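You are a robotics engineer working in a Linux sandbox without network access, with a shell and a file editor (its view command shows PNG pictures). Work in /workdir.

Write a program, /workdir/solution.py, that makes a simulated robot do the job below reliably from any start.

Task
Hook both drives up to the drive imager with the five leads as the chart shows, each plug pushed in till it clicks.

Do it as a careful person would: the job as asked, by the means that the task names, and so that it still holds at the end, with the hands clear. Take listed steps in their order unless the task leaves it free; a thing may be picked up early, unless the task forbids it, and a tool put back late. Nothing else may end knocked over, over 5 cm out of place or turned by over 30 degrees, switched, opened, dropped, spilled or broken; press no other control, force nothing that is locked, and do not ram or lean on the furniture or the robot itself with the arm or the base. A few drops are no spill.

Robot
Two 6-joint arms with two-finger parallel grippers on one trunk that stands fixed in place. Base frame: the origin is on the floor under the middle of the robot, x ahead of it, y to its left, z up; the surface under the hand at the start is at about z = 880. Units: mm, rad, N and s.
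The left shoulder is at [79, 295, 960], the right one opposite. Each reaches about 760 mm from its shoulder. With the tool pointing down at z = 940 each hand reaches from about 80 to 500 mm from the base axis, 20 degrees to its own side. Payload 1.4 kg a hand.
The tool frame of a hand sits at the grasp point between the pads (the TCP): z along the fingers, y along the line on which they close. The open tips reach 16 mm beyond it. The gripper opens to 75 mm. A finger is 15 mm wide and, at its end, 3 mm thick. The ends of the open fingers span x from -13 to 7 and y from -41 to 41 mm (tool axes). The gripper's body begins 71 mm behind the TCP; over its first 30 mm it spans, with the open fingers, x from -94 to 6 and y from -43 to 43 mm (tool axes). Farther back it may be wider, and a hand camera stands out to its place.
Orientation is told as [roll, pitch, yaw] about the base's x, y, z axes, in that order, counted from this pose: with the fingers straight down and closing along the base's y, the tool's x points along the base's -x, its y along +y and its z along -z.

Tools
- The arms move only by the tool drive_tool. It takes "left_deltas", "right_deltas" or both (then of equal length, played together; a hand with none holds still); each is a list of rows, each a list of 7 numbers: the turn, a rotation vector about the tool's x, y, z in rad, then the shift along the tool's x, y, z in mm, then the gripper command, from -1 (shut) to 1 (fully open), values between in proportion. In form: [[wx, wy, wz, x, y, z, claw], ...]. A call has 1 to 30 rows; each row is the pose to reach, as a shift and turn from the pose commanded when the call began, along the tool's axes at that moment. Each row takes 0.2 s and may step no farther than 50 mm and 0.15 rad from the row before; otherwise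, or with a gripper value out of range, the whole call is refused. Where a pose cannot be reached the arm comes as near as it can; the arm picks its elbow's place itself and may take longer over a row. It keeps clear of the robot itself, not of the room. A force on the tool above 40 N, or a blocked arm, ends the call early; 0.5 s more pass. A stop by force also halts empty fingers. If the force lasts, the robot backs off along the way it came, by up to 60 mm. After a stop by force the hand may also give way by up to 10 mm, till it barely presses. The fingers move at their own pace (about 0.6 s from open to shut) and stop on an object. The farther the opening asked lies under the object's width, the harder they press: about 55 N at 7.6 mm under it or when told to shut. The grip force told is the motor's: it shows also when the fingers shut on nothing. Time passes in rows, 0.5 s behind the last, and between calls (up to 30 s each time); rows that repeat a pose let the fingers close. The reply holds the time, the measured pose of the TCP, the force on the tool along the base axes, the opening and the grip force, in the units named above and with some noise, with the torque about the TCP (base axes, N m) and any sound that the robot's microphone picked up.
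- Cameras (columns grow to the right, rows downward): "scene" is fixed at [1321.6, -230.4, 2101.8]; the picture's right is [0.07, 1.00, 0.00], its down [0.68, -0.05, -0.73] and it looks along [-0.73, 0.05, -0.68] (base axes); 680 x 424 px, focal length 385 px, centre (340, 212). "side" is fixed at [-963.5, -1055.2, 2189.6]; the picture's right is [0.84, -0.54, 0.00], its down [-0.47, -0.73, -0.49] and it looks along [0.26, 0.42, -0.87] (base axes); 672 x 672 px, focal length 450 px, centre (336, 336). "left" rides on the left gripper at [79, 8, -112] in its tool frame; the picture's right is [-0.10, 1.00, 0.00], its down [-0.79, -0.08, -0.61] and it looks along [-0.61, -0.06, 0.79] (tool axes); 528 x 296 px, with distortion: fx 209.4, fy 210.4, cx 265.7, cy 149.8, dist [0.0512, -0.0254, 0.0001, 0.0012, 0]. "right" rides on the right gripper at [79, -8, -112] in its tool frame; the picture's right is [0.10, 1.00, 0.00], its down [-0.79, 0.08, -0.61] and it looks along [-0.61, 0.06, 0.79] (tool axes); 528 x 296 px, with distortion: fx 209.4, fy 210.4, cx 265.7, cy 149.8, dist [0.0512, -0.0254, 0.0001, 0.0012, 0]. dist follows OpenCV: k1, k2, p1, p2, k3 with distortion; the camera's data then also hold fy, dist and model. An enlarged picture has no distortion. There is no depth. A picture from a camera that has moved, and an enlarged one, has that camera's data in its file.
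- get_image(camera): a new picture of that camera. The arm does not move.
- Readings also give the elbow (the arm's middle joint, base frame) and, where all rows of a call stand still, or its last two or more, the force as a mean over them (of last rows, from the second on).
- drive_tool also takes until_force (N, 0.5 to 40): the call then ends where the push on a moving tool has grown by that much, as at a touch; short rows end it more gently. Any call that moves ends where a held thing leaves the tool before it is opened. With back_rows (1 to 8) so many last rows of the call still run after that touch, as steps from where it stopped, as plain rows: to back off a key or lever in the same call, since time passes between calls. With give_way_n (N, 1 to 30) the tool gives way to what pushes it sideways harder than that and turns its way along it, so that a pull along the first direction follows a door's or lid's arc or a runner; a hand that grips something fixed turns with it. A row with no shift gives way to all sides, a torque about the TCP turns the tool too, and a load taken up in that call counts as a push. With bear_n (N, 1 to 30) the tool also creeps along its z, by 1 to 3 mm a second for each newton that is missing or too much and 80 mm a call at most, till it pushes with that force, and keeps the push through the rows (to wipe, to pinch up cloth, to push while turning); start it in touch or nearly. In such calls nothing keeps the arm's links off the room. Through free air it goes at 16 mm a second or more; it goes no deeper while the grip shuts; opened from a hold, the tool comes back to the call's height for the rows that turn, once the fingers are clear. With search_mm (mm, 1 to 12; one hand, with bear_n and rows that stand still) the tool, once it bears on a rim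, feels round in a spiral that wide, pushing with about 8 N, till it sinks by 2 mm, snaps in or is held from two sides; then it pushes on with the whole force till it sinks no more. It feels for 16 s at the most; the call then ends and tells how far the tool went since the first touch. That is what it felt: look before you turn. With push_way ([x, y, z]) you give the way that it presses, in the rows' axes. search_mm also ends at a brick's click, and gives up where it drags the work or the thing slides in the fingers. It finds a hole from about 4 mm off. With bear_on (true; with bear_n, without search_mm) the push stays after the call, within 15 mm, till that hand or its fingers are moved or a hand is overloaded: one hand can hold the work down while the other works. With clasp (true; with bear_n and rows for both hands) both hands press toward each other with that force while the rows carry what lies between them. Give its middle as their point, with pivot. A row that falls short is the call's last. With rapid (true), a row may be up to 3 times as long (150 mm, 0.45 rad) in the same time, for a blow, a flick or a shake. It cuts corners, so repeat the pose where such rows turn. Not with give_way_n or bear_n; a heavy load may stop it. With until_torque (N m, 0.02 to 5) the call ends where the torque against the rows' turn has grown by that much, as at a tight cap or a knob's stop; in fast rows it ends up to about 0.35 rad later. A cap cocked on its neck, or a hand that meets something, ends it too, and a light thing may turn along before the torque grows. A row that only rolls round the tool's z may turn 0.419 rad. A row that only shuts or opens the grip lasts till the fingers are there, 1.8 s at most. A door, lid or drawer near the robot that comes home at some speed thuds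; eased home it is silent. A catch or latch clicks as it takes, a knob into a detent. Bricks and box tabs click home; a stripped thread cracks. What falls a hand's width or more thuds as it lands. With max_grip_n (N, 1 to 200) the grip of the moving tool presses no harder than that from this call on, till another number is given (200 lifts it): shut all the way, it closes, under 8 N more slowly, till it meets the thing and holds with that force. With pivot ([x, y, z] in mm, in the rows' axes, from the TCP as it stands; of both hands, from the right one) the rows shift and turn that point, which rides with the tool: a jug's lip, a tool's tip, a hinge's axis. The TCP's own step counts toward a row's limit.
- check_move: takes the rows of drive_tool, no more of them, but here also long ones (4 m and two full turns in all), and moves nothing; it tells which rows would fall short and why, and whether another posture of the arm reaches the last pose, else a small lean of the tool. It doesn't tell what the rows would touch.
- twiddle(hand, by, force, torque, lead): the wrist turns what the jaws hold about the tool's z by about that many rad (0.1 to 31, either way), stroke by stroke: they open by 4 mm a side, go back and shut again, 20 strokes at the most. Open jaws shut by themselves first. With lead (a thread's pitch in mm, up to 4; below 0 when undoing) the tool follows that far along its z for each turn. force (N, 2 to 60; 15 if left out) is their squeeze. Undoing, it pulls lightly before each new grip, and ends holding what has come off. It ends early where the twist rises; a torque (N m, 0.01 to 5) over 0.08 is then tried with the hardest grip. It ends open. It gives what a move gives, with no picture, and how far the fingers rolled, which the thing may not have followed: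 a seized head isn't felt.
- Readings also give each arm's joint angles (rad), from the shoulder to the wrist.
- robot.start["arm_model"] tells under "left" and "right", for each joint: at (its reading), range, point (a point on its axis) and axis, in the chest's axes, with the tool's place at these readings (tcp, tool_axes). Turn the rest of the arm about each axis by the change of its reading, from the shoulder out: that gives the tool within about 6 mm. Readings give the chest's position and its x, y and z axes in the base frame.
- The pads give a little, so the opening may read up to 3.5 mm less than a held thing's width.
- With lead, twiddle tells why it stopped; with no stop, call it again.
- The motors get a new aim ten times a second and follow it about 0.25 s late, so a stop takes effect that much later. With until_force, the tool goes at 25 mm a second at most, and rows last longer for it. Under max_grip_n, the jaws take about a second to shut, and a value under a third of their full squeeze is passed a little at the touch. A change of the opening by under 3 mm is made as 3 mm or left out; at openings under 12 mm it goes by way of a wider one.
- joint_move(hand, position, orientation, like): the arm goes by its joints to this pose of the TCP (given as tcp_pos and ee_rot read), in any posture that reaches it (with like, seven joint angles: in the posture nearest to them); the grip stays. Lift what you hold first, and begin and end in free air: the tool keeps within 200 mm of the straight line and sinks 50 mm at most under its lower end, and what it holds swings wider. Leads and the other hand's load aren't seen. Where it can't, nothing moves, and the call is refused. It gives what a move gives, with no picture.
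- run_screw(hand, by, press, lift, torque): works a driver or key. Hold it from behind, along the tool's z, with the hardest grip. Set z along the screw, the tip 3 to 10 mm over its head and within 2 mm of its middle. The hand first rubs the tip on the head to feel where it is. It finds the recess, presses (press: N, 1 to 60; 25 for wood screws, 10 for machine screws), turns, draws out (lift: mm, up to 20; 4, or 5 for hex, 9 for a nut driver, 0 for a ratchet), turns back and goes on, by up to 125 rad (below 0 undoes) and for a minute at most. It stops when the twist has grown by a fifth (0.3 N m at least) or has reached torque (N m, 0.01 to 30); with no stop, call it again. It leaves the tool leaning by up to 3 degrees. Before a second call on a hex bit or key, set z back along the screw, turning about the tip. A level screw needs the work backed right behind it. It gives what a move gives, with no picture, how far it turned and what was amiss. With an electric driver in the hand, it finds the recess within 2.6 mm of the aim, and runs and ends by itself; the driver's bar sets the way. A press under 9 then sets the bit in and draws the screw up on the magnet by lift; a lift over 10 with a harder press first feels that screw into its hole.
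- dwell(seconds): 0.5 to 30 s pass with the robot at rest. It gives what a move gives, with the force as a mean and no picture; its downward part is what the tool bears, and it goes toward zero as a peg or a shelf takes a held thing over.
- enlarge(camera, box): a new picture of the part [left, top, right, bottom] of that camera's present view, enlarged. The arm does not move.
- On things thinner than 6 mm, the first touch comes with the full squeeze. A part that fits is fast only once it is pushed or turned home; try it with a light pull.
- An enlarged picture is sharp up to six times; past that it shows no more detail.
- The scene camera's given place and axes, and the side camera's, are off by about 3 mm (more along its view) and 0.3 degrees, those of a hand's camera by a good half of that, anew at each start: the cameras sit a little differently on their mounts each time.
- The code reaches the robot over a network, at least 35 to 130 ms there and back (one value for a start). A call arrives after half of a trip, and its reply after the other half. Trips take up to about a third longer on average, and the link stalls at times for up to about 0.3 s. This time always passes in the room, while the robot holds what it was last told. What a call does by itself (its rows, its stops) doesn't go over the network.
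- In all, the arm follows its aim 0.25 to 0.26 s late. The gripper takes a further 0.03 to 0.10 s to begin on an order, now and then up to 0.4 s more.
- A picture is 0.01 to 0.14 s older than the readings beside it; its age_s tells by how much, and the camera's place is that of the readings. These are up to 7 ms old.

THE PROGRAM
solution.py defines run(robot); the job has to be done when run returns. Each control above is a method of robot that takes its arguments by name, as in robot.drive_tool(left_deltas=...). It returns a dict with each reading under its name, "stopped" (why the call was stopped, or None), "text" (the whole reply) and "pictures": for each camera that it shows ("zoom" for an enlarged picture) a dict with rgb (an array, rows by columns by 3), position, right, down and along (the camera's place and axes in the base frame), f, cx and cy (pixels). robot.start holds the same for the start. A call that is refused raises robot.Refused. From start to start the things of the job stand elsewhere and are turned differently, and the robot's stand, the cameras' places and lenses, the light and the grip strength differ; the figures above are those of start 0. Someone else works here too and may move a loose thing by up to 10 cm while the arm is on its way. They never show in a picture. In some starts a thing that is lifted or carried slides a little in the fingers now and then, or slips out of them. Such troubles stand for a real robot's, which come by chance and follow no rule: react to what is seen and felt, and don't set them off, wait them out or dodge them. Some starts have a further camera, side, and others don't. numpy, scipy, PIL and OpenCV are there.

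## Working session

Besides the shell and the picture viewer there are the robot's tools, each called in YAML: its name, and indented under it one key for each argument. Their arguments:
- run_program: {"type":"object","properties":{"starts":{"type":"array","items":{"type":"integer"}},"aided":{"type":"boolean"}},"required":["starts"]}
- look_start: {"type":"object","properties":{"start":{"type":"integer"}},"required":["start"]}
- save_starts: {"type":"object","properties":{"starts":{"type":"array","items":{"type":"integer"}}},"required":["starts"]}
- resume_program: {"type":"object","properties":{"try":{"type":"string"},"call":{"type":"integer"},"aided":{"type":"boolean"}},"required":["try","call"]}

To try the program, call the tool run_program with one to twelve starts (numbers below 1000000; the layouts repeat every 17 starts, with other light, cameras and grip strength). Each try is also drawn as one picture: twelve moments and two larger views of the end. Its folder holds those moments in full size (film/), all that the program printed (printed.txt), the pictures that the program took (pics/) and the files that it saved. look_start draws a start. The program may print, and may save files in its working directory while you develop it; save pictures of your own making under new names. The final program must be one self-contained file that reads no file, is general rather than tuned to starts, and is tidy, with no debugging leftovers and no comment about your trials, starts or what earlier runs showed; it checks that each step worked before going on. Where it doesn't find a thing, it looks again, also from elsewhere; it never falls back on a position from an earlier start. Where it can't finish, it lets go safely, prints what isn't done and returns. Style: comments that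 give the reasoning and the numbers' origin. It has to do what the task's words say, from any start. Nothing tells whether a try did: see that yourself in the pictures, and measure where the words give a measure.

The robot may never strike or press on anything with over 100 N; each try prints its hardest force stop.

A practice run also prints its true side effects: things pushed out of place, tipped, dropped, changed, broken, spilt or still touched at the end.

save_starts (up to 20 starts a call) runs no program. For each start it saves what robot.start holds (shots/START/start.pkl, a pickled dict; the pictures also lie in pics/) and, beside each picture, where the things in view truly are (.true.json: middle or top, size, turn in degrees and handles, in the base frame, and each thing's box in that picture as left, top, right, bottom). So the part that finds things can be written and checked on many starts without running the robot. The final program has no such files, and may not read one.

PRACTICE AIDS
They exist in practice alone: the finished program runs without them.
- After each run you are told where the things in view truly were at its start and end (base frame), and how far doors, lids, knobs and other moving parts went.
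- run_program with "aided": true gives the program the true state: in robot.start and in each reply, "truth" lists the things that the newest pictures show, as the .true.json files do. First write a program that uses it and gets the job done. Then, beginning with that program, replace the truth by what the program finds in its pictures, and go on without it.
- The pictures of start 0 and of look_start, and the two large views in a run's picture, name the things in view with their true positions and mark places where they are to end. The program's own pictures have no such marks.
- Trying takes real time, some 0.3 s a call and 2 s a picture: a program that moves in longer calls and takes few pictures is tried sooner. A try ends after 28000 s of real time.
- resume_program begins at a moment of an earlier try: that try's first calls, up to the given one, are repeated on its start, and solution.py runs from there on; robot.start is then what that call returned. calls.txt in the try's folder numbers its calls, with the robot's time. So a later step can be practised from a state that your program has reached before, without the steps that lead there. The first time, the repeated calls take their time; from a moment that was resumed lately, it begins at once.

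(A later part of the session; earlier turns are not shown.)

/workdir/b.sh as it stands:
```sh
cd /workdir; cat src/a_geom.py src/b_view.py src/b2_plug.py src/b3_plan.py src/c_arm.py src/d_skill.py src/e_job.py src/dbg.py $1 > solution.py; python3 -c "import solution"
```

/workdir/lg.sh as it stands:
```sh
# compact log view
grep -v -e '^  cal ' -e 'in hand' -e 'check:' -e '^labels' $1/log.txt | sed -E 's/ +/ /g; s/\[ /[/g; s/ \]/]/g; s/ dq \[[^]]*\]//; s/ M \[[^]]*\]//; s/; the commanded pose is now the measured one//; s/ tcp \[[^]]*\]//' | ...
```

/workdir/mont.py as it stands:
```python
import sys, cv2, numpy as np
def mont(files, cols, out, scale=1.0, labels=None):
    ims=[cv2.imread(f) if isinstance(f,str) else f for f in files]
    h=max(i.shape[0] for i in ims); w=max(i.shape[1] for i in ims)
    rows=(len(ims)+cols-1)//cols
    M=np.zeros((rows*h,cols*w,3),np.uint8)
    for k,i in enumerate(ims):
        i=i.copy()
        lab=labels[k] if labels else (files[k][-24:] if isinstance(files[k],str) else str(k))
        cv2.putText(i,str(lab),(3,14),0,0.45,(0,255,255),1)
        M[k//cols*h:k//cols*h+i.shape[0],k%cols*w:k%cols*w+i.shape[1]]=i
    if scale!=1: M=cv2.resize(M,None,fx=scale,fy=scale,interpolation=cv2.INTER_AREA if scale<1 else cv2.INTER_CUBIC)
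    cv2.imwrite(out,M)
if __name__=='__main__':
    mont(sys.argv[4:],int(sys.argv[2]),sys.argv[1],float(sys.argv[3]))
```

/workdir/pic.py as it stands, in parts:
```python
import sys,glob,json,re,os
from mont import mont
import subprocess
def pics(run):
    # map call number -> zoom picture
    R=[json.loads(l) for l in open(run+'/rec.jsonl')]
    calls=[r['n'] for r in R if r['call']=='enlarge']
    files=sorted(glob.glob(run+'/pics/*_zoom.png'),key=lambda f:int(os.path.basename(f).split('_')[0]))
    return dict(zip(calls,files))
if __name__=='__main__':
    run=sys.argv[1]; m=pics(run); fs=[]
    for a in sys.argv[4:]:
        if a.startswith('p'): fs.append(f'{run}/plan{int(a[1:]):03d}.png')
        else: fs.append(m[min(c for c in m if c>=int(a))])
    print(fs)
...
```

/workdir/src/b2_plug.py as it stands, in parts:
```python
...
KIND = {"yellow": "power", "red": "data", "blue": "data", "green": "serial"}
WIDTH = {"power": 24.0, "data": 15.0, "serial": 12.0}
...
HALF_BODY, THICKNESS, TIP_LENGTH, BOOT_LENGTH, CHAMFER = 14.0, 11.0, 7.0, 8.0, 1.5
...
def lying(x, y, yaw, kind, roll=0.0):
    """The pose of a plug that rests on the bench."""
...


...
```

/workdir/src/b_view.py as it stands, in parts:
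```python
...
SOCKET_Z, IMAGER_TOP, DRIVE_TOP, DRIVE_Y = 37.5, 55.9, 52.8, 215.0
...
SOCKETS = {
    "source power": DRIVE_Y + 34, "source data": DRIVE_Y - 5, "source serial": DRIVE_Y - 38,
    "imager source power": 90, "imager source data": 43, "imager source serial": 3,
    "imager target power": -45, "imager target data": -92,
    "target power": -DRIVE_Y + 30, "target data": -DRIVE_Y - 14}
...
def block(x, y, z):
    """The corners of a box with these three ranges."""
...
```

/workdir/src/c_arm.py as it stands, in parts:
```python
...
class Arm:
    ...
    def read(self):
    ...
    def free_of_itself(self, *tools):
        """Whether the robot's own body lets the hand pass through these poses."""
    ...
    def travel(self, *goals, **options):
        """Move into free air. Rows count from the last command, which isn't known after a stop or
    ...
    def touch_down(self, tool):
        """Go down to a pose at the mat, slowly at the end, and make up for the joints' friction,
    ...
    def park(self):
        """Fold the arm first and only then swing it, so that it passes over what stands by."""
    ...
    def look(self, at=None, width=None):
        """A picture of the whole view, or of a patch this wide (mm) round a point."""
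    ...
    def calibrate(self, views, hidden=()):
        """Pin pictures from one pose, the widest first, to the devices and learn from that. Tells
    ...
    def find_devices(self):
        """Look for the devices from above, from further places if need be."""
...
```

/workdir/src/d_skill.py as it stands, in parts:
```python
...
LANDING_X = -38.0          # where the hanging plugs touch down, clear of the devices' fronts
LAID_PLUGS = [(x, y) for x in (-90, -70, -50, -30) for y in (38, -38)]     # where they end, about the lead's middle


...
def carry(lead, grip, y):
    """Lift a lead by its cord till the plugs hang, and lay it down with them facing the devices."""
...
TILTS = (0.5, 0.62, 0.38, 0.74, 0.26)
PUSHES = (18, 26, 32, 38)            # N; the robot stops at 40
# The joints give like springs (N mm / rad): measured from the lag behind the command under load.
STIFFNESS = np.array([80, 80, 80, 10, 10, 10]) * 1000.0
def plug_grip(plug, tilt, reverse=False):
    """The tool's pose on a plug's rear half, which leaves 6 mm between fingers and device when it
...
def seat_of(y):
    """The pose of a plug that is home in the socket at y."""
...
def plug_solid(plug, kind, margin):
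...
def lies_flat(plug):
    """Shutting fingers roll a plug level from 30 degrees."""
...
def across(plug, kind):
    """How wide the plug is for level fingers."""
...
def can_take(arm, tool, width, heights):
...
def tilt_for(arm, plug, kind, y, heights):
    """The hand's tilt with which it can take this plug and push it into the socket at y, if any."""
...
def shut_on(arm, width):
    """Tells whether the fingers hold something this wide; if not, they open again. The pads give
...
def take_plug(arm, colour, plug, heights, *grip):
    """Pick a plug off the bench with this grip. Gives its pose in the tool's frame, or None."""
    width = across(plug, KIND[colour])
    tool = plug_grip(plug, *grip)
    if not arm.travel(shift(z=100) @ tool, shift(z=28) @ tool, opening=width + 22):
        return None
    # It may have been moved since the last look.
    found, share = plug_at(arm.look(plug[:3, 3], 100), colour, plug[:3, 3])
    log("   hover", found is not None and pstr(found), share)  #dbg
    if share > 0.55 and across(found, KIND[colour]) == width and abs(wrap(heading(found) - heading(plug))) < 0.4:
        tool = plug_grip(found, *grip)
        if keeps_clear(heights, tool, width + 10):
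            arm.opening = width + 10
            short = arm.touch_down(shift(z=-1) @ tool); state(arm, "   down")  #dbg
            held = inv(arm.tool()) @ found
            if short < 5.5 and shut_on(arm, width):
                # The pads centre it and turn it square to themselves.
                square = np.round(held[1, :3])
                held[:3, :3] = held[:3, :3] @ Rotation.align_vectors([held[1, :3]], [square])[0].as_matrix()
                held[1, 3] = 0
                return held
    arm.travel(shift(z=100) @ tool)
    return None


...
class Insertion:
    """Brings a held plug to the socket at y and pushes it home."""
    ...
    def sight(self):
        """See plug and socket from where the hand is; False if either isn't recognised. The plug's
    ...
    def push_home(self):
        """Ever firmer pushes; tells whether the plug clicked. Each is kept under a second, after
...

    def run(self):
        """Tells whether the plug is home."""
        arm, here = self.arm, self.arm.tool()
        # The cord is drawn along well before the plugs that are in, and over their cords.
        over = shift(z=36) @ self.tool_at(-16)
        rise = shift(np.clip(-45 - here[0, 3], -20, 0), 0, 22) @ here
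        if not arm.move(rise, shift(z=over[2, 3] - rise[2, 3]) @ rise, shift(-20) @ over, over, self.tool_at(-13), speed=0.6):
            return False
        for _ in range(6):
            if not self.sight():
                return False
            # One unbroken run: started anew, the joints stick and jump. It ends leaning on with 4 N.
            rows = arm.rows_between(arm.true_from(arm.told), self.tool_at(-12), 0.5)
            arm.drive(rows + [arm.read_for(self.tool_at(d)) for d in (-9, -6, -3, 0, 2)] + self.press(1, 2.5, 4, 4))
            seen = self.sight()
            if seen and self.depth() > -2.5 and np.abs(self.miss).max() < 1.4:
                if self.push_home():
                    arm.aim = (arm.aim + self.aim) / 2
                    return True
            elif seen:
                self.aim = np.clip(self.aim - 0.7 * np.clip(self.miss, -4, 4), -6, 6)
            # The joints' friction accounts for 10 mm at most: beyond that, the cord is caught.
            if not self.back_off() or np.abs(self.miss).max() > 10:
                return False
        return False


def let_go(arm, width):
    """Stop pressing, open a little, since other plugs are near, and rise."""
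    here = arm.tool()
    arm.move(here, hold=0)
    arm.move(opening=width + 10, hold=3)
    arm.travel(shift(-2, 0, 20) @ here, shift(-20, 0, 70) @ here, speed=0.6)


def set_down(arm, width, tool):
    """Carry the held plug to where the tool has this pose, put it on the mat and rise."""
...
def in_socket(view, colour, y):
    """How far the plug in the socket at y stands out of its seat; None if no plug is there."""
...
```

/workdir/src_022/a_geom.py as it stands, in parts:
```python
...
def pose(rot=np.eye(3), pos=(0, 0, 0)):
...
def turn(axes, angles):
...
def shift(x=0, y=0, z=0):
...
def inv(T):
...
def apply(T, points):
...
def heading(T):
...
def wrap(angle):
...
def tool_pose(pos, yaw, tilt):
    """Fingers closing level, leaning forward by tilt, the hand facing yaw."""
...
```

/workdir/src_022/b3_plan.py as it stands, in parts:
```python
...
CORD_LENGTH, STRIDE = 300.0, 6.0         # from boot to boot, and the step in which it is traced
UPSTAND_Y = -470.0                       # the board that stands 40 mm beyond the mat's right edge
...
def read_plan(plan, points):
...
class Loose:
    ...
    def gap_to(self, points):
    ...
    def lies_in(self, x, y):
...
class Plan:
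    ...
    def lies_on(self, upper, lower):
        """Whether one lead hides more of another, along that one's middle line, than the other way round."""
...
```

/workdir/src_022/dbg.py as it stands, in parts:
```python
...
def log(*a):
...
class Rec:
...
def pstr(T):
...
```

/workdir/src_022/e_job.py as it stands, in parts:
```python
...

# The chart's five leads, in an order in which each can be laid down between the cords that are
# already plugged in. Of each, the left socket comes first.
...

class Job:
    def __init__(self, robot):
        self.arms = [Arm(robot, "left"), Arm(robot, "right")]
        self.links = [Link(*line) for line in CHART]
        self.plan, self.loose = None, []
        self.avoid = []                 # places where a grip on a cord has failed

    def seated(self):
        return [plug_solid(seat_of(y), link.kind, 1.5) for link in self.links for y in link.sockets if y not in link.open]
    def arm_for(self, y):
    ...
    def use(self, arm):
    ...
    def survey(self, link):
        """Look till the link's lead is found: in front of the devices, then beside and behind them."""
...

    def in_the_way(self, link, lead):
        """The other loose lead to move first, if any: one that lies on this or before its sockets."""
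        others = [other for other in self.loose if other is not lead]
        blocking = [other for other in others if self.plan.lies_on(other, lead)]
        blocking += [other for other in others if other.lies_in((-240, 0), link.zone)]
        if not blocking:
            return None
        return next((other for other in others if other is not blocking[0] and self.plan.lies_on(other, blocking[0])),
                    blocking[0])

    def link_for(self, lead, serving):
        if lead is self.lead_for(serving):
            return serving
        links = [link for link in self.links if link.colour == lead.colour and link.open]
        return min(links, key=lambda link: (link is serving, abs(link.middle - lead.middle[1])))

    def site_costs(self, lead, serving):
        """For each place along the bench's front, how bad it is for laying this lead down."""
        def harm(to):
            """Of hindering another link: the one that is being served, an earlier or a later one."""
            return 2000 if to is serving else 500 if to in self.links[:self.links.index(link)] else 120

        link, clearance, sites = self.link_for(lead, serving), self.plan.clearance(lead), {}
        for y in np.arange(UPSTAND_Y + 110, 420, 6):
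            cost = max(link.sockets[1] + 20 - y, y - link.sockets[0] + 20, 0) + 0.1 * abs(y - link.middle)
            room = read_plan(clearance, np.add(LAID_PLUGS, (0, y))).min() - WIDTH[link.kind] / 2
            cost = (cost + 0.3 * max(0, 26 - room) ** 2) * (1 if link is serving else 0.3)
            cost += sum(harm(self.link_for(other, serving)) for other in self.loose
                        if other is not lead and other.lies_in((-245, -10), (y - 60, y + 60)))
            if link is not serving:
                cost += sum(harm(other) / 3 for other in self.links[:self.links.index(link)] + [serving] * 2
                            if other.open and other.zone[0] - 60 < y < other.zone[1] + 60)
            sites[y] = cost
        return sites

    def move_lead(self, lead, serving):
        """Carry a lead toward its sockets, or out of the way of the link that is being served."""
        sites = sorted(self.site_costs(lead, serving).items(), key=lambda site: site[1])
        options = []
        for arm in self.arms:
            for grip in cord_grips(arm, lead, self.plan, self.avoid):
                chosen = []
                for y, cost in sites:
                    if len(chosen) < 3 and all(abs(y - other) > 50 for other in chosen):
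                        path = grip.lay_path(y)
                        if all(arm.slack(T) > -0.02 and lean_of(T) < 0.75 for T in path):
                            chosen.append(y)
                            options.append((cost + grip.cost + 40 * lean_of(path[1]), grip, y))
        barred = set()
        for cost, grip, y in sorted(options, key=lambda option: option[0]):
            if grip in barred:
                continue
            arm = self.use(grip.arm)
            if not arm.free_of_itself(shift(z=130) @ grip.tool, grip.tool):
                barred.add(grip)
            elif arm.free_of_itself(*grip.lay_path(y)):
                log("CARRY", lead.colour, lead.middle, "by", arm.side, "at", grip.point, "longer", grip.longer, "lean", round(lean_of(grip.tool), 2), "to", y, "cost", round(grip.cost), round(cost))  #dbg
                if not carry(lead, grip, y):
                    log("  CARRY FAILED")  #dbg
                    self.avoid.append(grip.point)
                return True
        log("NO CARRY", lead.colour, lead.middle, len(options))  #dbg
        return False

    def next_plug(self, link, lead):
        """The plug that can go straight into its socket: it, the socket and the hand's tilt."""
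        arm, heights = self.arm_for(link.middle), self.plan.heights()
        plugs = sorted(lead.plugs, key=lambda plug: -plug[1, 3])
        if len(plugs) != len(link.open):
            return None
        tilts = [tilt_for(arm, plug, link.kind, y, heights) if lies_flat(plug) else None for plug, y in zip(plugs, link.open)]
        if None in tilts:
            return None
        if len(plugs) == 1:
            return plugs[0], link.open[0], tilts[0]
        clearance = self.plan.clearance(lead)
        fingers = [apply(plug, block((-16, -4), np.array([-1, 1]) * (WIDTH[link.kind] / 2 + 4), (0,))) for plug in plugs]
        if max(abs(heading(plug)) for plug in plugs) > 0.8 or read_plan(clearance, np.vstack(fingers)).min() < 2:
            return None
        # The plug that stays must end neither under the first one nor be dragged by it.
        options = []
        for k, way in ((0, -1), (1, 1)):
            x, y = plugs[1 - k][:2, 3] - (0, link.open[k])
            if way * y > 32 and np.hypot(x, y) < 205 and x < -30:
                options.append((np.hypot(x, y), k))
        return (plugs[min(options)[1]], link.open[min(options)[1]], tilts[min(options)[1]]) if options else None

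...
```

```bash
cd /workdir; python3 - <<'EOF'
def sub(f,a,b,n=1):
    s=open(f).read(); assert s.count(a)>=1,(f,a); open(f,'w').write(s.replace(a,b) if n==0 else s.replace(a,b,n))
sub('src/d_skill.py','square = np.round(held[1, :3])','square = np.sign(held[1, :3]) * (np.abs(held[1, :3]) == np.abs(held[1, :3]).max())')
sub('src/d_skill.py','arm.travel(shift(-2, 0, 20) @ here, shift(-20, 0, 70) @ here, speed=0.6)',
 'arm.travel(here @ shift(z=-22), shift(-10, 0, 55) @ here @ shift(z=-22), speed=0.6)')
open('src/d_skill.py','a').write('''

def view_of_sockets(arm, y, seated, back=75):
    """A sharp picture from above of the sockets round y, pinned to the devices; None if that fails."""
    arm.travel(tool_pose((-back, y, 190), 0, 0), opening=75)
    views = [arm.look((0, 0.75 * y, SOCKET_Z), 480), arm.look((-10, y, SOCKET_Z), 180)]
    return views[1] if arm.calibrate(views, seated) else None


def push_again(arm, colour, y, out, seated):
    """Take a plug that stands out of its seat by this much, push it home and let go."""
    plug, width = shift(-out) @ seat_of(y), WIDTH[KIND[colour]]
    tool = plug_grip(plug, TILTS[0])
    arm.travel(shift(z=70) @ tool, shift(z=28) @ tool, opening=width + 12)
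    arm.touch_down(tool)
    if shut_on(arm, width):
        held = inv(arm.tool()) @ plug
        held[1, 3] = 0
        insertion = Insertion(arm, colour, held, y, seated)
        if insertion.sight():
            insertion.push_home()
    let_go(arm, width)
''')
s=open('src/e_job.py').read()
a=s.index('# The chart'); b=s.index('class Job')
s=s[:a]+'''# The chart's five leads, each with its left socket first. A loose plug must not lie among the
# cords that are in, so each side begins with its outer lead, and the later ones wait to its right.
CHART = [("yellow", "source power", "imager source power"),
         ("green", "source serial", "imager source serial"),
         ("red", "source data", "imager source data"),
         ("yellow", "imager target power", "target power"),
         ("blue", "imager target data", "target data")]
BOOT_X = -2 * HALF_BODY - BOOT_LENGTH       # where the cord leaves a plug that is home
TETHER = CORD_LENGTH + 5                    # from there to the other plug's middle, the cord taut


class Link:
    """A line of the chart."""

    def __init__(self, colour, *names):
        self.colour, self.kind, self.names = colour, KIND[colour], names
        self.sockets = [SOCKETS[name] for name in names]
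        self.open = list(self.sockets)
        self.middle = np.mean(self.sockets)
        self.zone = self.sockets[1] - 25, self.sockets[0] + 25     # what its cord takes up once it is in
        self.sites = []                                            # where its lead has been laid down

    def overlap(self, low, high):
        return max(0, min(high, self.zone[1]) - max(low, self.zone[0]))


'''+s[b:]
a=s.index('    def in_the_way'); b=s.index('    def link_for')
s=s[:a]+'''    def in_the_way(self, link, lead):
        """The loose lead to move first, if any: one that lies on this or before its sockets, or
        the one that lies on that."""
        others = [other for other in self.loose if other is not lead]
        blocking = [other for other in others if self.plan.lies_on(other, lead)]
        blocking += [other for other in others if other.lies_in((-170, 0), link.zone)]
        if not blocking:
            return None
        return next((other for other in self.loose if other is not blocking[0] and self.plan.lies_on(other, blocking[0])),
                    blocking[0])

'''+s[b:]
a=s.index('    def site_costs'); b=s.index('    def move_lead')
s=s[:a]+'''    def site_costs(self, lead, serving):
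        """For each place along the bench's front, how bad it is for laying this lead down."""
        link = self.link_for(lead, serving)
        before = [other for other in self.links if other is not link and (
            other is serving or len(other.open) < 2 or self.links.index(other) < self.links.index(link))]
        sites = {}
        for y in np.arange(UPSTAND_Y + 110, 420, 6):
            # How far the plug that stays would be from the first socket; beyond 380 mm the lead
            # has to be carried once more.
            span = LAID_HALF + min(way * (y - socket) for way, socket in zip((-1, 1), link.sockets) if way * (y - socket) > 0)
            cost = 0.1 * abs(y - link.middle) + min(0.8 * max(0, span - 190), 150) + 600 * (span > 380 and link is serving)
            cost += 8 * sum(other.overlap(y - LAID_HALF - 12, y + LAID_HALF + 12) for other in before)
            strands = [(x, y + side * LAID_HALF) for x in range(-230, -20, 15) for side in (-1, -0.3, 0.3, 1)]
            cost += sum(0.5 * max(0, 35 - other.gap_to(strands).min()) ** 2 for other in self.loose if other is not lead)
            sites[y] = cost + sum(40 for site in link.sites if abs(site - y) < 10)
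        return sites

'''+s[b:]
s=s.replace('''                if not carry(lead, grip, y):
''','''                if carry(lead, grip, y):
                    self.link_for(lead, serving).sites.append(y)
                else:
''')
a=s.index('    def next_plug'); b=s.index('def run(')
s=s[:a]+'''    def way_in(self, link, plug, y, heights):
        """An arm and a tilt with which this plug can go straight into the socket at y, if any."""
        if lies_flat(plug):
            for arm in sorted(self.arms, key=lambda arm: arm is not self.arm_for(y + plug[1, 3])):
                tilt = tilt_for(arm, plug, link.kind, y, heights)
                if tilt is not None:
                    return arm, tilt
        return None

    def among_cords(self, link, point, margin):
        """Whether a plug here would be under or among the cords of other leads that are in."""
        half = WIDTH[link.kind] / 2 + margin
        return point[0] > -165 and any(other.overlap(point[1] - half, point[1] + half) for other in self.links
                                       if other is not link and len(other.open) < 2)

    def first_plug(self, link, lead):
        """Which plug of a loose lead can go straight into which socket, if any, and by which arm and tilt."""
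        heights, clearance = self.plan.heights(), self.plan.clearance(lead)
        plugs = sorted(lead.plugs, key=lambda plug: -plug[1, 3])
        if len(plugs) < 2 or not all(lies_flat(plug) and abs(heading(plug)) < 0.9 for plug in plugs):
            return None
        options = []
        for first, other, y, way in ((*plugs, link.open[0], -1), (*plugs[::-1], link.open[1], 1)):
            # The plug that stays must not end under the first one, nor be dragged far, nor into other cords.
            offset = other[:2, 3] - (BOOT_X, y)
            span = np.linalg.norm(offset)
            ends = (BOOT_X, y) + offset * min(1, TETHER / span)
            fingers = apply(first, block((-16, -4), np.array([-1, 1]) * (WIDTH[link.kind] / 2 + 4), (0,)))
            crossed = sorted((y, other[1, 3]))
            if (way * offset[1] > 32 and offset[0] < 6 and span < 390 and read_plan(clearance, fingers).min() > 2
                    and not self.among_cords(link, ends, 0) and not self.among_cords(link, first[:2, 3], -12)
                    and not any(rest.lies_in((-170, 0), crossed) for rest in self.loose if rest is not lead)):
                way_in = self.way_in(link, first, y, heights)
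                if way_in:
                    options.append((span, first, y, *way_in))
        return min(options, key=lambda option: option[0])[1:] if options else None

    def place_plug(self, link, lead):
        """Put the one loose plug of a lead where, and as, it can be taken for its socket."""
        plug, heights, clearance = lead.plugs[0], self.plan.heights(), self.plan.clearance(lead)
        home = next(y for y in link.sockets if y not in link.open)
        width, places = across(plug, link.kind), []
        for x, y, yaw in itertools.product(range(-190, -55, 15), home + np.arange(-255, 256, 15), np.arange(-1.2, 1.3, 0.6)):
            place = lying(x, y, yaw, link.kind)
            if (np.hypot(x - BOOT_X, y - home) < TETHER - 45 and abs(y - home) > 50 and y > UPSTAND_Y + 90
                    and not self.among_cords(link, (x, y), 5)
                    and read_plan(clearance, apply(place, [(-20, 0, 0), (0, 0, 0), (20, 0, 0)])).min() > WIDTH[link.kind] / 2 + 14):
                moved = np.linalg.norm((place - plug)[:2, 3]) + 30 * abs(wrap(yaw - heading(plug)))
                places.append((moved + 40 * abs(yaw) + 200 * (moved < 30), place))
        grips = [(arm, tilt, reverse) for reverse in (False, True) for tilt in (0.3, 0.55, 0.0) for arm in self.arms
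                 if can_take(arm, plug_grip(plug, tilt, reverse), width, heights)]
        for _, place in sorted(places, key=lambda place: place[0]):
            if not self.way_in(link, place, link.open[0], heights):
                continue
            for (arm, *grip), roll in itertools.product(grips, (0,) if width != THICKNESS else (1, -1)):
                # A plug on its side is rolled by 55 degrees, past where it topples, and let go 14 mm up.
                tool = shift(z=14 * abs(roll)) @ place @ pose(turn("x", 0.96 * roll)) @ inv(place) @ plug_grip(place, *grip)
                if can_take(arm, tool, width, heights) and self.use(arm).free_of_itself(plug_grip(plug, *grip), tool):
                    log("PLACE", link.colour, pstr(plug), "to", pstr(place), arm.side, grip, roll)  #dbg
                    if take_plug(arm, link.colour, plug, heights, *grip) is not None:
                        set_down(arm, width, tool)
                    return True
        log("NO PLACE", pstr(plug), len(grips), len(places))  #dbg
        return False

    def plug_in(self, link, plug, y, arm, tilt):
        log("PLUG", link.colour, pstr(plug), "to", y, arm.side, "tilt", tilt)  #dbg
        held = take_plug(self.use(arm), link.colour, plug, self.plan.heights(), tilt)
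        if held is None:
            return
        taken, insertion = arm.tool(), Insertion(arm, link.colour, held, y, self.seated())
        if insertion.run():
            link.open.remove(y)
        log("  PUSH", "FAILED" if y in link.open else "OK", insertion.stuck)  #dbg
        if y in link.open and not insertion.stuck:
            set_down(arm, WIDTH[link.kind], taken)
            return
        let_go(arm, WIDTH[link.kind])
        if insertion.stuck:
            self.make_sure(link, y)

    def stands_out(self, link, y):
        """How far the plug in this socket stands out of its seat; None if none is seen from two places."""
        for back in (75, 115):
            view = view_of_sockets(self.use(self.arm_for(y)), y, self.seated() + [plug_solid(seat_of(y), link.kind, 3)], back)
            out = view and in_socket(view, link.colour, y)
            if out is not None:
                return out
        return None

    def make_sure(self, link, y):
        """See whether the plug is home in this socket, and push it on if it is only part way in."""
        for tries_left in (2, 1, 0):
            out = self.stands_out(link, y)
            if out is None or out < HOME or not tries_left:
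                break
            push_again(self.arm_for(y), link.colour, y, out, [s for s in self.seated() if abs(s[:, 1].mean() - y) > 5])
        home = out is not None and out < HOME
        link.open = [socket for socket in link.sockets if (not home if socket == y else socket in link.open)]

    def connect(self, link):
        for _ in range(12):
            lead = self.survey(link) if link.open else None
            if lead is None:
                return
            if len(link.open) == 1:
                way_in = self.way_in(link, lead.plugs[0], link.open[0], self.plan.heights())
                if way_in:
                    self.plug_in(link, lead.plugs[0], link.open[0], *way_in)
                elif not self.place_plug(link, lead):
                    return
                continue
            other = self.in_the_way(link, lead)
            step = None if other else self.first_plug(link, lead)
            if step:
                self.plug_in(link, *step)
            elif not self.move_lead(other or lead, link):
                return


def run(robot):
    robot = Rec(robot)  #dbg
    job = Job(robot)
    for arm in job.arms:
        arm.park()
    if all(job.use(arm).find_devices() for arm in job.arms):
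        for link in job.links:
            log("=====", link.names)  #dbg
            job.connect(link)
        for link, y in sorted(((link, y) for link in job.links for y in link.sockets), key=lambda pair: pair[1]):
            job.make_sure(link, y)
    for arm in job.arms:
        arm.park()
    log("RESULT", [link.open for link in job.links])  #dbg
'''
open('src/e_job.py','w').write(s)
sub('src/d_skill.py','''LAID_PLUGS = [(x, y) for x in (-90, -70, -50, -30) for y in (38, -38)]     # where they end, about the lead's middle
''','''LAID_HALF = 36.0           # and how far to each side of the lead's middle
''')
sub('src/d_skill.py','''# The joints give like springs''','''HOME = 1.0                           # mm by which a plug may seem to stand out of its seat
# The joints give like springs''')
EOF
sh b.sh
```

```text
(no output)
```

run_program:
  starts: [1,8,4,14]

```text
start 1: the program ran to its end; ended at 766 s after 571 calls; force stops 1, the hardest at 40 N; side effects: none; picture: runs/023_start1/film.png
truly, at the start (base frame, mm): red data lead middle [283.0, -25.0, 743.0]; red data plug middle [379.0, -31.0, 745.0], turned -110.0 degrees; red data plug middle [359.0, -84.0, 745.0], turned -110.0 degrees; yellow power lead middle [358.0, 404.0, 743.0]; yellow power plug middle [449.0, 370.0, 745.0], turned -127.0 degrees; yellow power plug middle [415.0, 325.0, 745.0], turned -127.0 degrees; green serial lead middle [287.0, 68.0, 743.0]; green serial plug middle [379.0, 98.0, 745.0], turned -88.0 degrees; green serial plug middle [380.0, 42.0, 745.0], turned -88.0 degrees; yellow power lead middle [463.0, -304.0, 743.0]; yellow power plug middle [556.0, -278.0, 745.0], turned -91.0 degrees; yellow power plug middle [555.0, -334.0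, 745.0], turned -91.0 degrees; blue data lead middle [286.0, 173.0, 743.0]; blue data plug middle [379.0, 197.0, 745.0], turned -92.0 degrees; blue data plug middle [377.0, 141.0, 745.0], turned -92.0 degrees
truly, at the end (base frame, mm): red data lead middle [378.0, 200.0, 760.0]; red data plug middle [466.0, 275.0, 776.0], turned -89.0 degrees; red data plug middle [460.0, 113.0, 776.0], turned -104.0 degrees; yellow power lead middle [381.0, 234.0, 758.0]; yellow power plug middle [466.0, 314.0, 776.0], turned -90.0 degrees; yellow power plug middle [466.0, 155.0, 776.0], turned -90.0 degrees; green serial lead middle [411.0, 152.0, 771.0]; green serial plug middle [466.0, 242.0, 776.0], turned -89.0 degrees; green serial plug middle [466.0, 68.0, 776.0], turned -90.0 degrees; yellow power lead middle [378.0, -51.0, 762.0]; yellow power plug middle [466.0, 20.0, 775.0], turned -90.0 degrees; yellow power plug middle [466.0, -120.0, 777.0], turned -90.0 degrees; blue data lead middle [378.0, -95.0, 764.0]; blue data plug middle [466.0, -27.0, 775.0], turned -90.0 degrees; blue data plug middle [465.0, -164.0, 777.0], turned -90.0 degrees

start 8: the program ran to its end; ended at 728 s after 519 calls; force stops 2, the hardest at 40 N; side effects: none; picture: runs/023_start8/film.png
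truly, at the start (base frame, mm): red data lead middle [285.0, -96.0, 743.0]; red data plug middle [380.0, -84.0, 745.0], turned -100.0 degrees; red data plug middle [371.0, -139.0, 745.0], turned -100.0 degrees; yellow power lead middle [393.0, 377.0, 743.0]; yellow power plug middle [465.0, 442.0, 745.0], turned -65.0 degrees; yellow power plug middle [489.0, 391.0, 745.0], turned -65.0 degrees; green serial lead middle [309.0, 32.0, 743.0]; green serial plug middle [403.0, 49.0, 745.0], turned -96.0 degrees; green serial plug middle [397.0, -6.0, 745.0], turned -96.0 degrees; yellow power lead middle [495.0, -385.0, 743.0]; yellow power plug middle [565.0, -318.0, 745.0], turned -63.0 degrees; yellow power plug middle [590.0, -367.0, 745.0], turned -63.0 degrees; blue data lead middle [297.0, 144.0, 743.0]; blue data plug middle [392.0, 158.0, 745.0], turned -99.0 degrees; blue data plug middle [384.0, 103.0, 745.0], turned -99.0 degrees; laser printer cord middle [584.0, -616.0, 937.0]
truly, at the end (base frame, mm): red data lead middle [379.0, 145.0, 757.0]; red data plug middle [466.0, 225.0, 776.0], turned -89.0 degrees; red data plug middle [461.0, 60.0, 773.0], turned -95.0 degrees; yellow power lead middle [381.0, 183.0, 758.0]; yellow power plug middle [465.0, 263.0, 775.0], turned -88.0 degrees; yellow power plug middle [466.0, 105.0, 776.0], turned -90.0 degrees; green serial lead middle [417.0, 96.0, 782.0]; green serial plug middle [466.0, 192.0, 776.0], turned -89.0 degrees; green serial plug middle [466.0, 19.0, 776.0], turned -93.0 degrees; yellow power lead middle [380.0, -100.0, 759.0]; yellow power plug middle [466.0, -30.0, 776.0], turned -91.0 degrees; yellow power plug middle [466.0, -170.0, 776.0], turned -90.0 degrees; blue data lead middle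 [378.0, -145.0, 762.0]; blue data plug middle [466.0, -77.0, 776.0], turned -89.0 degrees; blue data plug middle [466.0, -214.0, 776.0], turned -90.0 degrees; plug-in power module middle [320.0, 573.0, 763.0], turned -90.0 degrees

start 4: the program ran to its end; ended at 1159 s after 712 calls; force stops 3, the hardest at 43 N; side effects: none; picture: runs/023_start4/film.png
truly, at the start (base frame, mm): red data lead middle [333.0, -168.0, 743.0]; red data plug middle [406.0, -105.0, 745.0], turned -66.0 degrees; red data plug middle [428.0, -156.0, 745.0], turned -66.0 degrees; yellow power lead middle [431.0, 407.0, 743.0]; yellow power plug middle [527.0, 398.0, 745.0], turned -112.0 degrees; yellow power plug middle [506.0, 346.0, 745.0], turned -112.0 degrees; green serial lead middle [297.0, -6.0, 743.0]; green serial plug middle [368.0, 59.0, 745.0], turned -64.0 degrees; green serial plug middle [393.0, 9.0, 745.0], turned -64.0 degrees; yellow power lead middle [353.0, -267.0, 743.0]; yellow power plug middle [434.0, -215.0, 745.0], turned -74.0 degrees; yellow power plug middle [449.0, -268.0, 745.0], turned -74.0 degrees; blue data lead middle [281.0, 162.0, 743.0]; blue data plug middle [378.0, 169.0, 745.0], turned -103.0 degrees; blue data plug middle [366.0, 115.0, 745.0], turned -103.0 degrees
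truly, at the end (base frame, mm): red data lead middle [352.0, 168.0, 751.0]; red data plug middle [466.0, 225.0, 776.0], turned -90.0 degrees; red data plug middle [371.0, 33.0, 745.0], turned -160.0 degrees; yellow power lead middle [319.0, 411.0, 745.0]; yellow power plug middle [417.0, 442.0, 748.0], turned -90.0 degrees; yellow power plug middle [403.0, 360.0, 745.0], turned -98.0 degrees; green serial lead middle [383.0, 105.0, 761.0]; green serial plug middle [466.0, 192.0, 776.0], turned -90.0 degrees; green serial plug middle [466.0, 19.0, 776.0], turned -92.0 degrees; yellow power lead middle [379.0, -100.0, 758.0]; yellow power plug middle [466.0, -31.0, 776.0], turned -88.0 degrees; yellow power plug middle [466.0, -170.0, 776.0], turned -90.0 degrees; blue data lead middle [379.0, -143.0, 759.0]; blue data plug middle [466.0, -77.0, 776.0], turned -89.0 degrees; blue data plug middle [466.0, -214.0, 776.0], turned -90.0 degrees; plug-in power module middle [320.0, 573.0, 763.0], turned -90.0 degrees

start 14: the program ran to its end; ended at 595 s after 441 calls; force stops 0; side effects: none; picture: runs/023_start14/film.png
truly, at the start (base frame, mm): red data lead middle [303.0, -152.0, 743.0]; red data plug middle [394.0, -120.0, 745.0], turned -87.0 degrees; red data plug middle [396.0, -176.0, 745.0], turned -87.0 degrees; yellow power lead middle [534.0, 341.0, 743.0]; yellow power plug middle [621.0, 383.0, 745.0], turned -81.0 degrees; yellow power plug middle [630.0, 328.0, 745.0], turned -81.0 degrees; green serial lead middle [347.0, -21.0, 743.0]; green serial plug middle [440.0, 3.0, 745.0], turned -92.0 degrees; green serial plug middle [438.0, -53.0, 745.0], turned -92.0 degrees; yellow power lead middle [484.0, -412.0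, 743.0]; yellow power plug middle [577.0, -387.0, 745.0], turned -92.0 degrees; yellow power plug middle [575.0, -443.0, 745.0], turned -92.0 degrees; blue data lead middle [348.0, 123.0, 743.0]; blue data plug middle [439.0, 153.0, 745.0], turned -88.0 degrees; blue data plug middle [441.0, 97.0, 745.0], turned -88.0 degrees
truly, at the end (base frame, mm): red data lead middle [381.0, 91.0, 759.0]; red data plug middle [466.0, 175.0, 776.0], turned -90.0 degrees; red data plug middle [464.0, 8.0, 775.0], turned -90.0 degrees; yellow power lead middle [381.0, 134.0, 758.0]; yellow power plug middle [466.0, 214.0, 776.0], turned -89.0 degrees; yellow power plug middle [466.0, 55.0, 776.0], turned -90.0 degrees; green serial lead middle [416.0, 47.0, 782.0]; green serial plug middle [466.0, 142.0, 776.0], turned -89.0 degrees; green serial plug middle [466.0, -31.0, 776.0], turned -93.0 degrees; yellow power lead middle [379.0, -151.0, 758.0]; yellow power plug middle [466.0, -80.0, 776.0], turned -90.0 degrees; yellow power plug middle [466.0, -220.0, 776.0], turned -90.0 degrees; blue data lead middle [378.0, -195.0, 759.0]; blue data plug middle [466.0, -127.0, 776.0], turned -90.0 degrees; blue data plug middle [466.0, -264.0, 776.0], turned -90.0 degrees; plug-in power module middle [320.0, 523.0, 763.0], turned -90.0 degrees
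```

```bash
cd /workdir; cat > lg2.sh <<'EOF'
# coarse log view
sh lg.sh $1 ${2:-170} | grep -E 'seen|PLUG|PLACE|CARRY|=====|PUSH|STOP|stuck|REFUSED|OUT OF|RESULT|calibrate failed|in socket' | sed -E 's/ ypr / /; s/ \[300, 300\]//g'
EOF
sh lg2.sh runs/023_start14 150
```

```text
===== ('source power', 'imager source power')
20 seen blue (-38,188,1) (-37,132,1) | green (-40,-17,-1) (-38,38,-1) | red (-82,-141,3) (-84,-85,3)
25 seen blue (-38,188,1) (-37,132,1) | green (-40,-17,-1) (-38,38,-1) | red (-82,-141,3) (-84,-85,3) | yellow (143,41
CARRY blue [-38.04 160.21] by right at [-188.91 152.46] longer 150.0 lean 0.03 to -258.0 cost 2 22
51 seen blue (-76,-221,1) (-71,-289,-5) | green (-36,38,-2) (-39,-16,-1) | red (-81,-141,3) (-84,-84,3)
56 seen blue (-76,-221,1) (-71,-289,-5) | green (-36,38,-2) (-39,-16,-1) | red (-81,-141,3) (-84,-84,3) | yellow (144
CARRY yellow [148.81 392.97] by left at [-2.92 373.27] longer 150.0 lean 0.0 to 168.0 cost 0 0
81 seen blue (-76,-221,1) (-70,-290,-5) | green (-39,-17,-2) (-36,37,-2) | red (-81,-140,3) (-84,-85,3) | yellow (-73
PLUG yellow [-71.5 131. 5.] [-2.7 -0.2 -1.6] to 90 left tilt 0.5
 PUSH OK False
104 seen green (-41,-17,-1) (-39,38,-2) | red (-85,-85,3) [90] | yellow (-68,203,32) [300]
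PLUG yellow [-68.2 203.6 5.] [32.7 -0.3 -0.1] to 249.0 left tilt 0.5
 PUSH OK False
===== ('source serial', 'imager source serial')
133 seen blue (-76,-221,1) (-71,-289,-4) | green (-40,-17,-2) (-38,38,-2) | red (-81,-141,3) (-84,-85,3)
PLUG green [-40.6 -18. 5.7] [-2.1 -0.1 0.7] to 3 right tilt 0.5
STOP stopped in row 6 (right hand): the arm was blocked (hand on something outside)
 stuck 1.2780421316866857
 PUSH FAILED True
 in socket green 3 [-5. 0.5 -0.1] [-1.5 -0.4 -1.3] 0.82
 in socket green 3 [-0.3 0.1 -0.] [-0.3 -2. -1.] 0.85
185 seen green (-37,37,-4) [300] | red (-82,-142,3) (-84,-86,2)
PLUG green [-37.6 37.8 5.5] [-4.8 0.3 -0.4] to 177.0 left tilt 0.74
193 seen green (-38,38,-4) [300] | red (-82,-142,3) (-85,-86,2)
PLUG green [-38. 38.3 5.5] [-4.6 0.1 3.8] to 177.0 left tilt 0.62
 PUSH OK False
===== ('source data', 'imager source data')
223 seen blue (-76,-220,1) (-71,-290,-5) | red (-84,-84,3) (-82,-140,3)
PLUG red [-84.6 -85. 5.2] [3.4 0.3 0.] to 210.0 left tilt 0.5
 PUSH OK False
244 seen red (-117,34,-62) [300]
PLUG red [-117.8 34.1 5.4] [-62.6 0.7 0.1] to 43 left tilt 0.5
 PUSH OK False
===== ('imager target power', 'target power')
273 seen blue (-76,-221,1) (-71,-290,-5)
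278 seen blue (-76,-221,1) (-71,-290,-5) | yellow (97,-407,-1) (98,-351,-1)
CARRY yellow [97.67 -379.84] by right at [-52.05 -361.41] longer 162.0 lean 0.0 to -114.0 cost 12 12
303 seen blue (-76,-221,1) (-81,-288,-4) | yellow (-88,-45,18) (-49,-135,5)
PLUG yellow [-88.5 -45.9 5.1] [18.4 -0.6 0.9] to -45 right tilt 0.5
STOP stopped in row 6 (right hand): the arm was blocked
 PUSH OK False
325 seen blue (-81,-288,-2) (-77,-221,0) | yellow (-47,-129,-12) [300]
PLUG yellow [-47.6 -129.9 5.1] [-12.4 0.7 1.5] to -185.0 right tilt 0.5
STOP stopped in row 6 (right hand): the arm was blocked
 PUSH OK False
===== ('imager target data', 'target data')
354 seen blue (-76,-221,0) (-81,-288,-3)
PLUG blue [-76.6 -221.4 5.4] [0.6 -1. 1.1] to -92 right tilt 0.5
 PUSH OK False
374 seen blue (-75,-263,-54) [300]
PLUG blue [-75.2 -263.8 5.3] [-54.1 -0.3 3.1] to -229.0 right tilt 0.5
 PUSH OK False
 in socket blue -229.0 [-0. -0.3 0.] [-0.1 -0.8 -0.6] 0.93
 in socket yellow -185.0 [-0.1 -0.4 0.] [-0.4 -0.7 0.2] 0.92
 in socket blue -92 [0.1 -0.3 -0.] [0.4 -0.7 -0.] 0.84
 in socket yellow -45 [-0.5 -0.3 0.] [0.3 1.1 0.4] 0.82
 in socket green 3 [-0. 0.7 -0.] [-2.1 -1.3 -0.5] 0.85
 in socket red 43 [-1.9 0.6 -0.1] [-1.9 0.4 -0.1] 0.65
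 in socket red 43 [-2. 0. -0.1] [0.2 -0.3 0.2] 0.67
 in socket red 43 [-2.1 -0.1 -0.] [0.3 -0.4 0.2] 0.66
 in socket yellow 90 [-0.4 0.2 0.] [-0.1 1.2 -0.] 0.81
 in socket green 177.0 [-0.4 -0.4 0.] [0.7 1.2 0.4] 0.89
 in socket red 210.0 [0. 0. 0.1] [0.6 -1.2 -0.3] 0.92
 in socket yellow 249.0 [-0.2 0.1 0.1] [0.6 -1.5 0.] 0.88
RESULT [[], [], [43], [], []]
```

View /workdir/runs/023_start14/film.png

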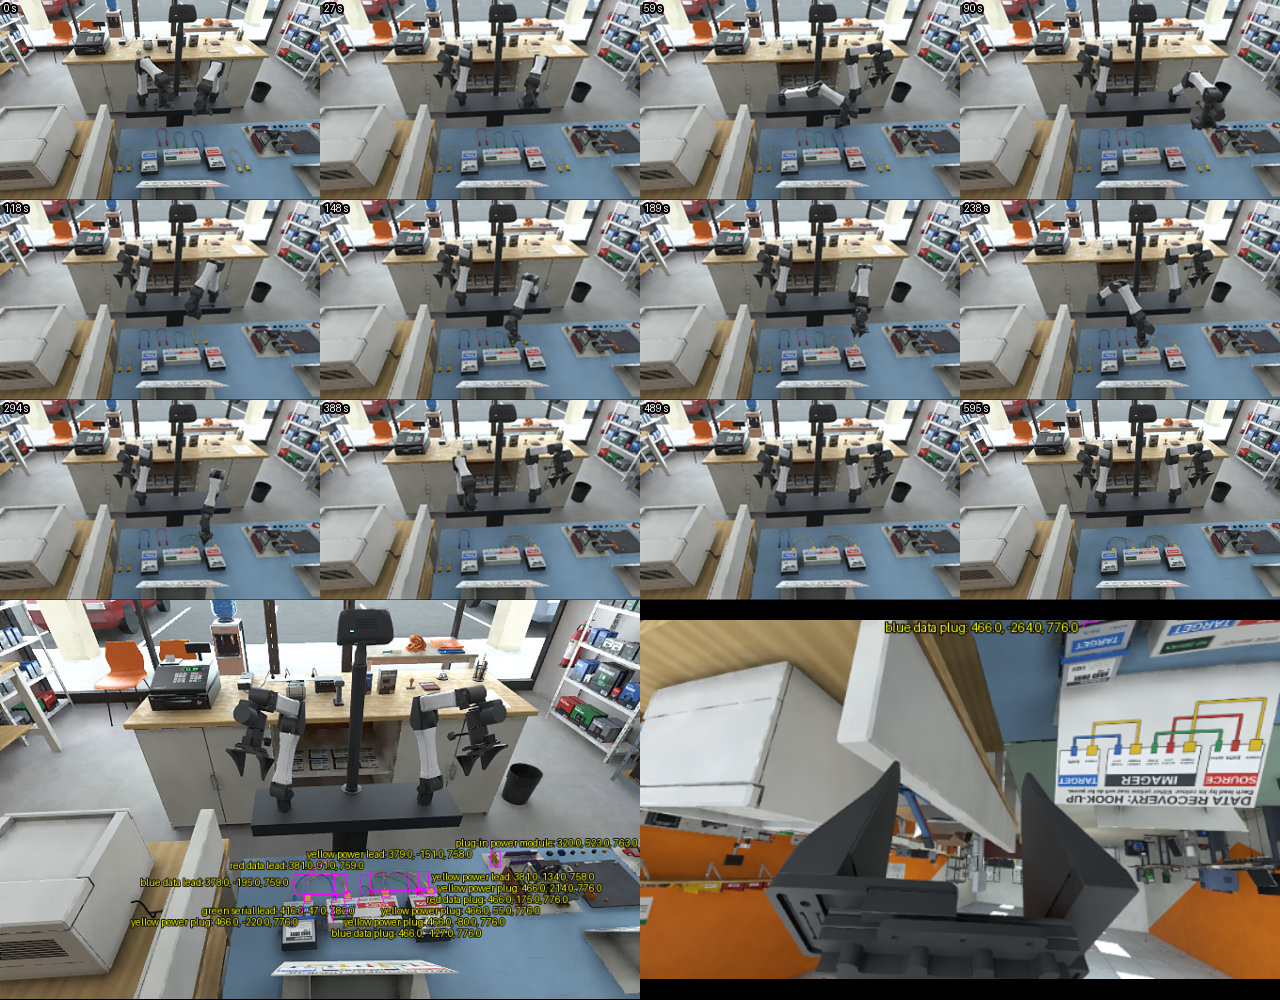

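```bash
cd /workdir; sh lg.sh runs/023_start14 190 | sed -n '/^244 seen/,/=====/p' | head -30; python3 - <<'EOF'
import json
R=[json.loads(l) for l in open('runs/023_start14/rec.jsonl')]
print([(r['n'],r['kw']['box'][2]-r['kw']['box'][0]) for r in R if r['call']=='enlarge' and (240<r['n']<275 or r['n']>400)])
EOF
```

```text
244 seen red (-117,34,-62) [300]
PLUG red [-117.8 34.1 5.4] ypr [-62.6 0.7 0.1] to 43 left tilt 0.5
 hover [-120.2 30.2 8.1] ypr [-62.5 -0.8 0.6] 0.7864077669902912
 short 2.4 [-0.56 0.29] lag [1.93 -0.56 0.12] F [-1.6 2. 3.9]
 short 2.2 [-0.46 0.49] lag [1.93 -0.56 0.12] F [-2.1 2.4 4.2]
249 down left [-123.4 37.7 21.2] [-62.2 -28.6 -0.2] cmd-read [1.9 -1.8 -6.7] F [-2.9 4. 7.5] w 24.9 0.5 
250 shut left [-122.7 34.9 21.] [-62.2 -29.2 -0.3] cmd-read [1.2 1. -6.6] F [-2. 1. 4.3] w 14.0 60.2 
 tip [-19.2 -0. -1.1] ypr [0.3 1. 0.8] miss [-1.12 -11.64] aim [0. 0.7]
 tip [1.8 -0.8 0.1] ypr [-0.4 -1.7 -0.5] miss [-0.74 0.68] aim [0. 0.7]
 push 18 None 6.9 [-0.4 -1.6 -1.7]
 push 26 None 7.4 [0.6 -2.6 -2.8]
 push 32 snap 7.3 [1.5 -0.9 -2.8]
 PUSH OK False
===== ('imager target power', 'target power')
[(241, 528), (242, 305), (244, 305), (246, 130), (252, 202), (253, 407), (255, 229), (256, 456), (264, 528), (265, 305), (267, 305), (270, 528), (271, 302), (273, 302), (401, 126), (404, 337), (405, 130), (407, 333), (408, 127), (412, 230), (417, 330), (418, 127), (422, 231), (427, 330), (428, 127), (430, 331), (431, 127), (433, 329), (434, 127), (436, 328), (437, 126), (439, 327), (440, 127)]
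```

```bash
cd /workdir; python3 pic.py runs/023_start14 3 0.9 252 255 265 401 408 412; sh lg.sh runs/023_start14 190 | sed -n '/in socket red 43/,$p' | head -24
```

```text
['runs/023_start14/pics/288_zoom.png', 'runs/023_start14/pics/292_zoom.png', 'runs/023_start14/pics/302_zoom.png', 'runs/023_start14/pics/445_zoom.png', 'runs/023_start14/pics/452_zoom.png', 'runs/023_start14/pics/456_zoom.png']
 in socket red 43 [-1.9 0.6 -0.1] ypr [-1.9 0.4 -0.1] 0.65
 short -0.6 [-0.34 -1.39] lag [4.09 1.64 0.87] F [1.2 0.5 1.4]
411 shut left [-24.1 43.4 47.4] [-0.2 -28.3 0.5] cmd-read [5.4 1.3 2.2] F [-1.8 -0.1 1.] w 14.0 59.1 
 in socket red 43 [-2. 0. -0.1] ypr [0.2 -0.3 0.2] 0.67
 short -0.6 [-0.93 -0.59] lag [3. 1.75 0.6] F [-0.2 0.3 0.3]
421 shut left [-23.9 42.4 47.7] [-0. -28.6 -0.1] cmd-read [3.9 2.4 1.8] F [-0.5 0.4 2.] w 14.3 60.1 
 in socket red 43 [-2.1 -0.1 -0.] ypr [0.3 -0.4 0.2] 0.66
 in socket yellow 90 [-0.4 0.2 0.] ypr [-0.1 1.2 -0.] 0.81
 in socket green 177.0 [-0.4 -0.4 0.] ypr [0.7 1.2 0.4] 0.89
 in socket red 210.0 [0. 0. 0.1] ypr [0.6 -1.2 -0.3] 0.92
 in socket yellow 249.0 [-0.2 0.1 0.1] ypr [0.6 -1.5 0.] 0.88
RESULT [[], [], [43], [], []]
```

View /workdir/v/m.png

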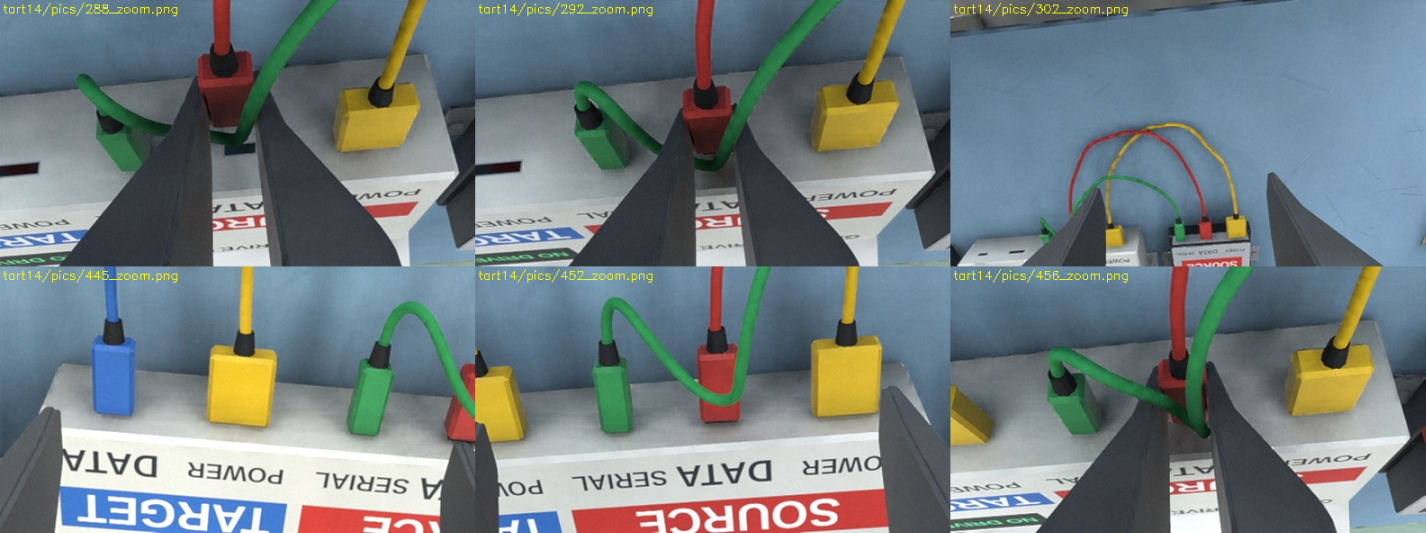

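```bash
cd /workdir; python3 pic.py runs/023_start14 3 0.9 223 242 246; cp v/m.png v/a.png;  sh lg2.sh runs/023_start1 150 | sed -n '/source data/,/=====/p' | head -20;  sh lg2.sh runs/023_start8 150 | sed -n '/source data/,/=====/p' | head -20
```

```text
['runs/023_start14/pics/257_zoom.png', 'runs/023_start14/pics/278_zoom.png', 'runs/023_start14/pics/282_zoom.png']
===== ('source data', 'imager source data')
239 seen blue (-69,-213,46) (-130,-197,22) | red (-118,-148,-20) (-98,-96,-20) | yellow (78,-399,0) [300]
PLUG red [-98.7 -96.2 5.3] [-20.8 -0.7 1.4] to 210.0 left tilt 0.5
 PUSH OK False
267 seen red (-136,52,-70) [300]
PLUG red [-136.2 52. 5.3] [-70.4 -0.9 3.6] to 43 left tilt 0.5
 stuck -1.5709808540946781
 PUSH FAILED True
 in socket red 43 [-6.6 -0. -0.] [-0.2 0.6 0.1] 0.15
 in socket red 43 [-6.5 -0.1 -0.] [-0.4 0.9 0.] 0.17
300 seen 
311 seen blue (-70,-213,46) (-130,-197,22) | yellow (78,-399,0) [300]
317 seen blue (-70,-213,46) (-130,-197,22) | yellow (78,-399,0) [300]
327 seen blue (-70,-213,46) (-130,-197,22) | yellow (78,-399,0) [300]
333 seen blue (-70,-213,46) (-130,-197,22) | yellow (76,-399,-1) (78,-343,3)
345 seen blue (-70,-213,46) (-130,-197,22) | yellow (78,-344,4) (76,-399,-1)
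===== ('imager target power', 'target power')
===== ('source data', 'imager source data')
171 seen blue (-65,-282,-3) (-75,-224,-1) | red (-106,-155,-8) (-97,-100,-8)
PLUG red [-97.8 -100.4 5.2] [-8.7 0. 1.4] to 210.0 left tilt 0.5
 PUSH OK False
191 seen red (-124,39,-68) [300]
PLUG red [-124.9 40. 5.2] [-68.7 -0.3 1.2] to 43 left tilt 0.5
STOP stopped in row 6 (left hand): the force on the tool passed its limit at 40 N (the readings are from after the stop)
 stuck -0.25197031298790407
 PUSH FAILED True
 in socket red 43 [-6. 1.1 -0.] [-2.5 -0.7 -0.2] 0.65
 in socket red 43 [-6.2 1.2 -0.] [-2.5 -0.3 -0.2] 0.74
 in socket red 43 [-6.4 0.3 -0.] [0.7 1.1 0.2] 0.24
 in socket red 43 [-6.4 0.3 -0.] [0.6 0.6 0.3] 0.23
243 seen 
254 seen blue (-65,-282,-3) (-76,-224,-1)
260 seen blue (-65,-282,-3) (-76,-224,-1)
270 seen blue (-65,-282,-3) (-76,-224,-1)
276 seen blue (-65,-282,-3) (-76,-224,-1) | yellow (114,-383,28) (87,-332,26) [300, 156]
calibrate failed 0.3867595818815331
288 seen blue (-65,-282,-3) (-76,-224,-1) | yellow (113,-383,27) (87,-333,28) [300, 156]
```

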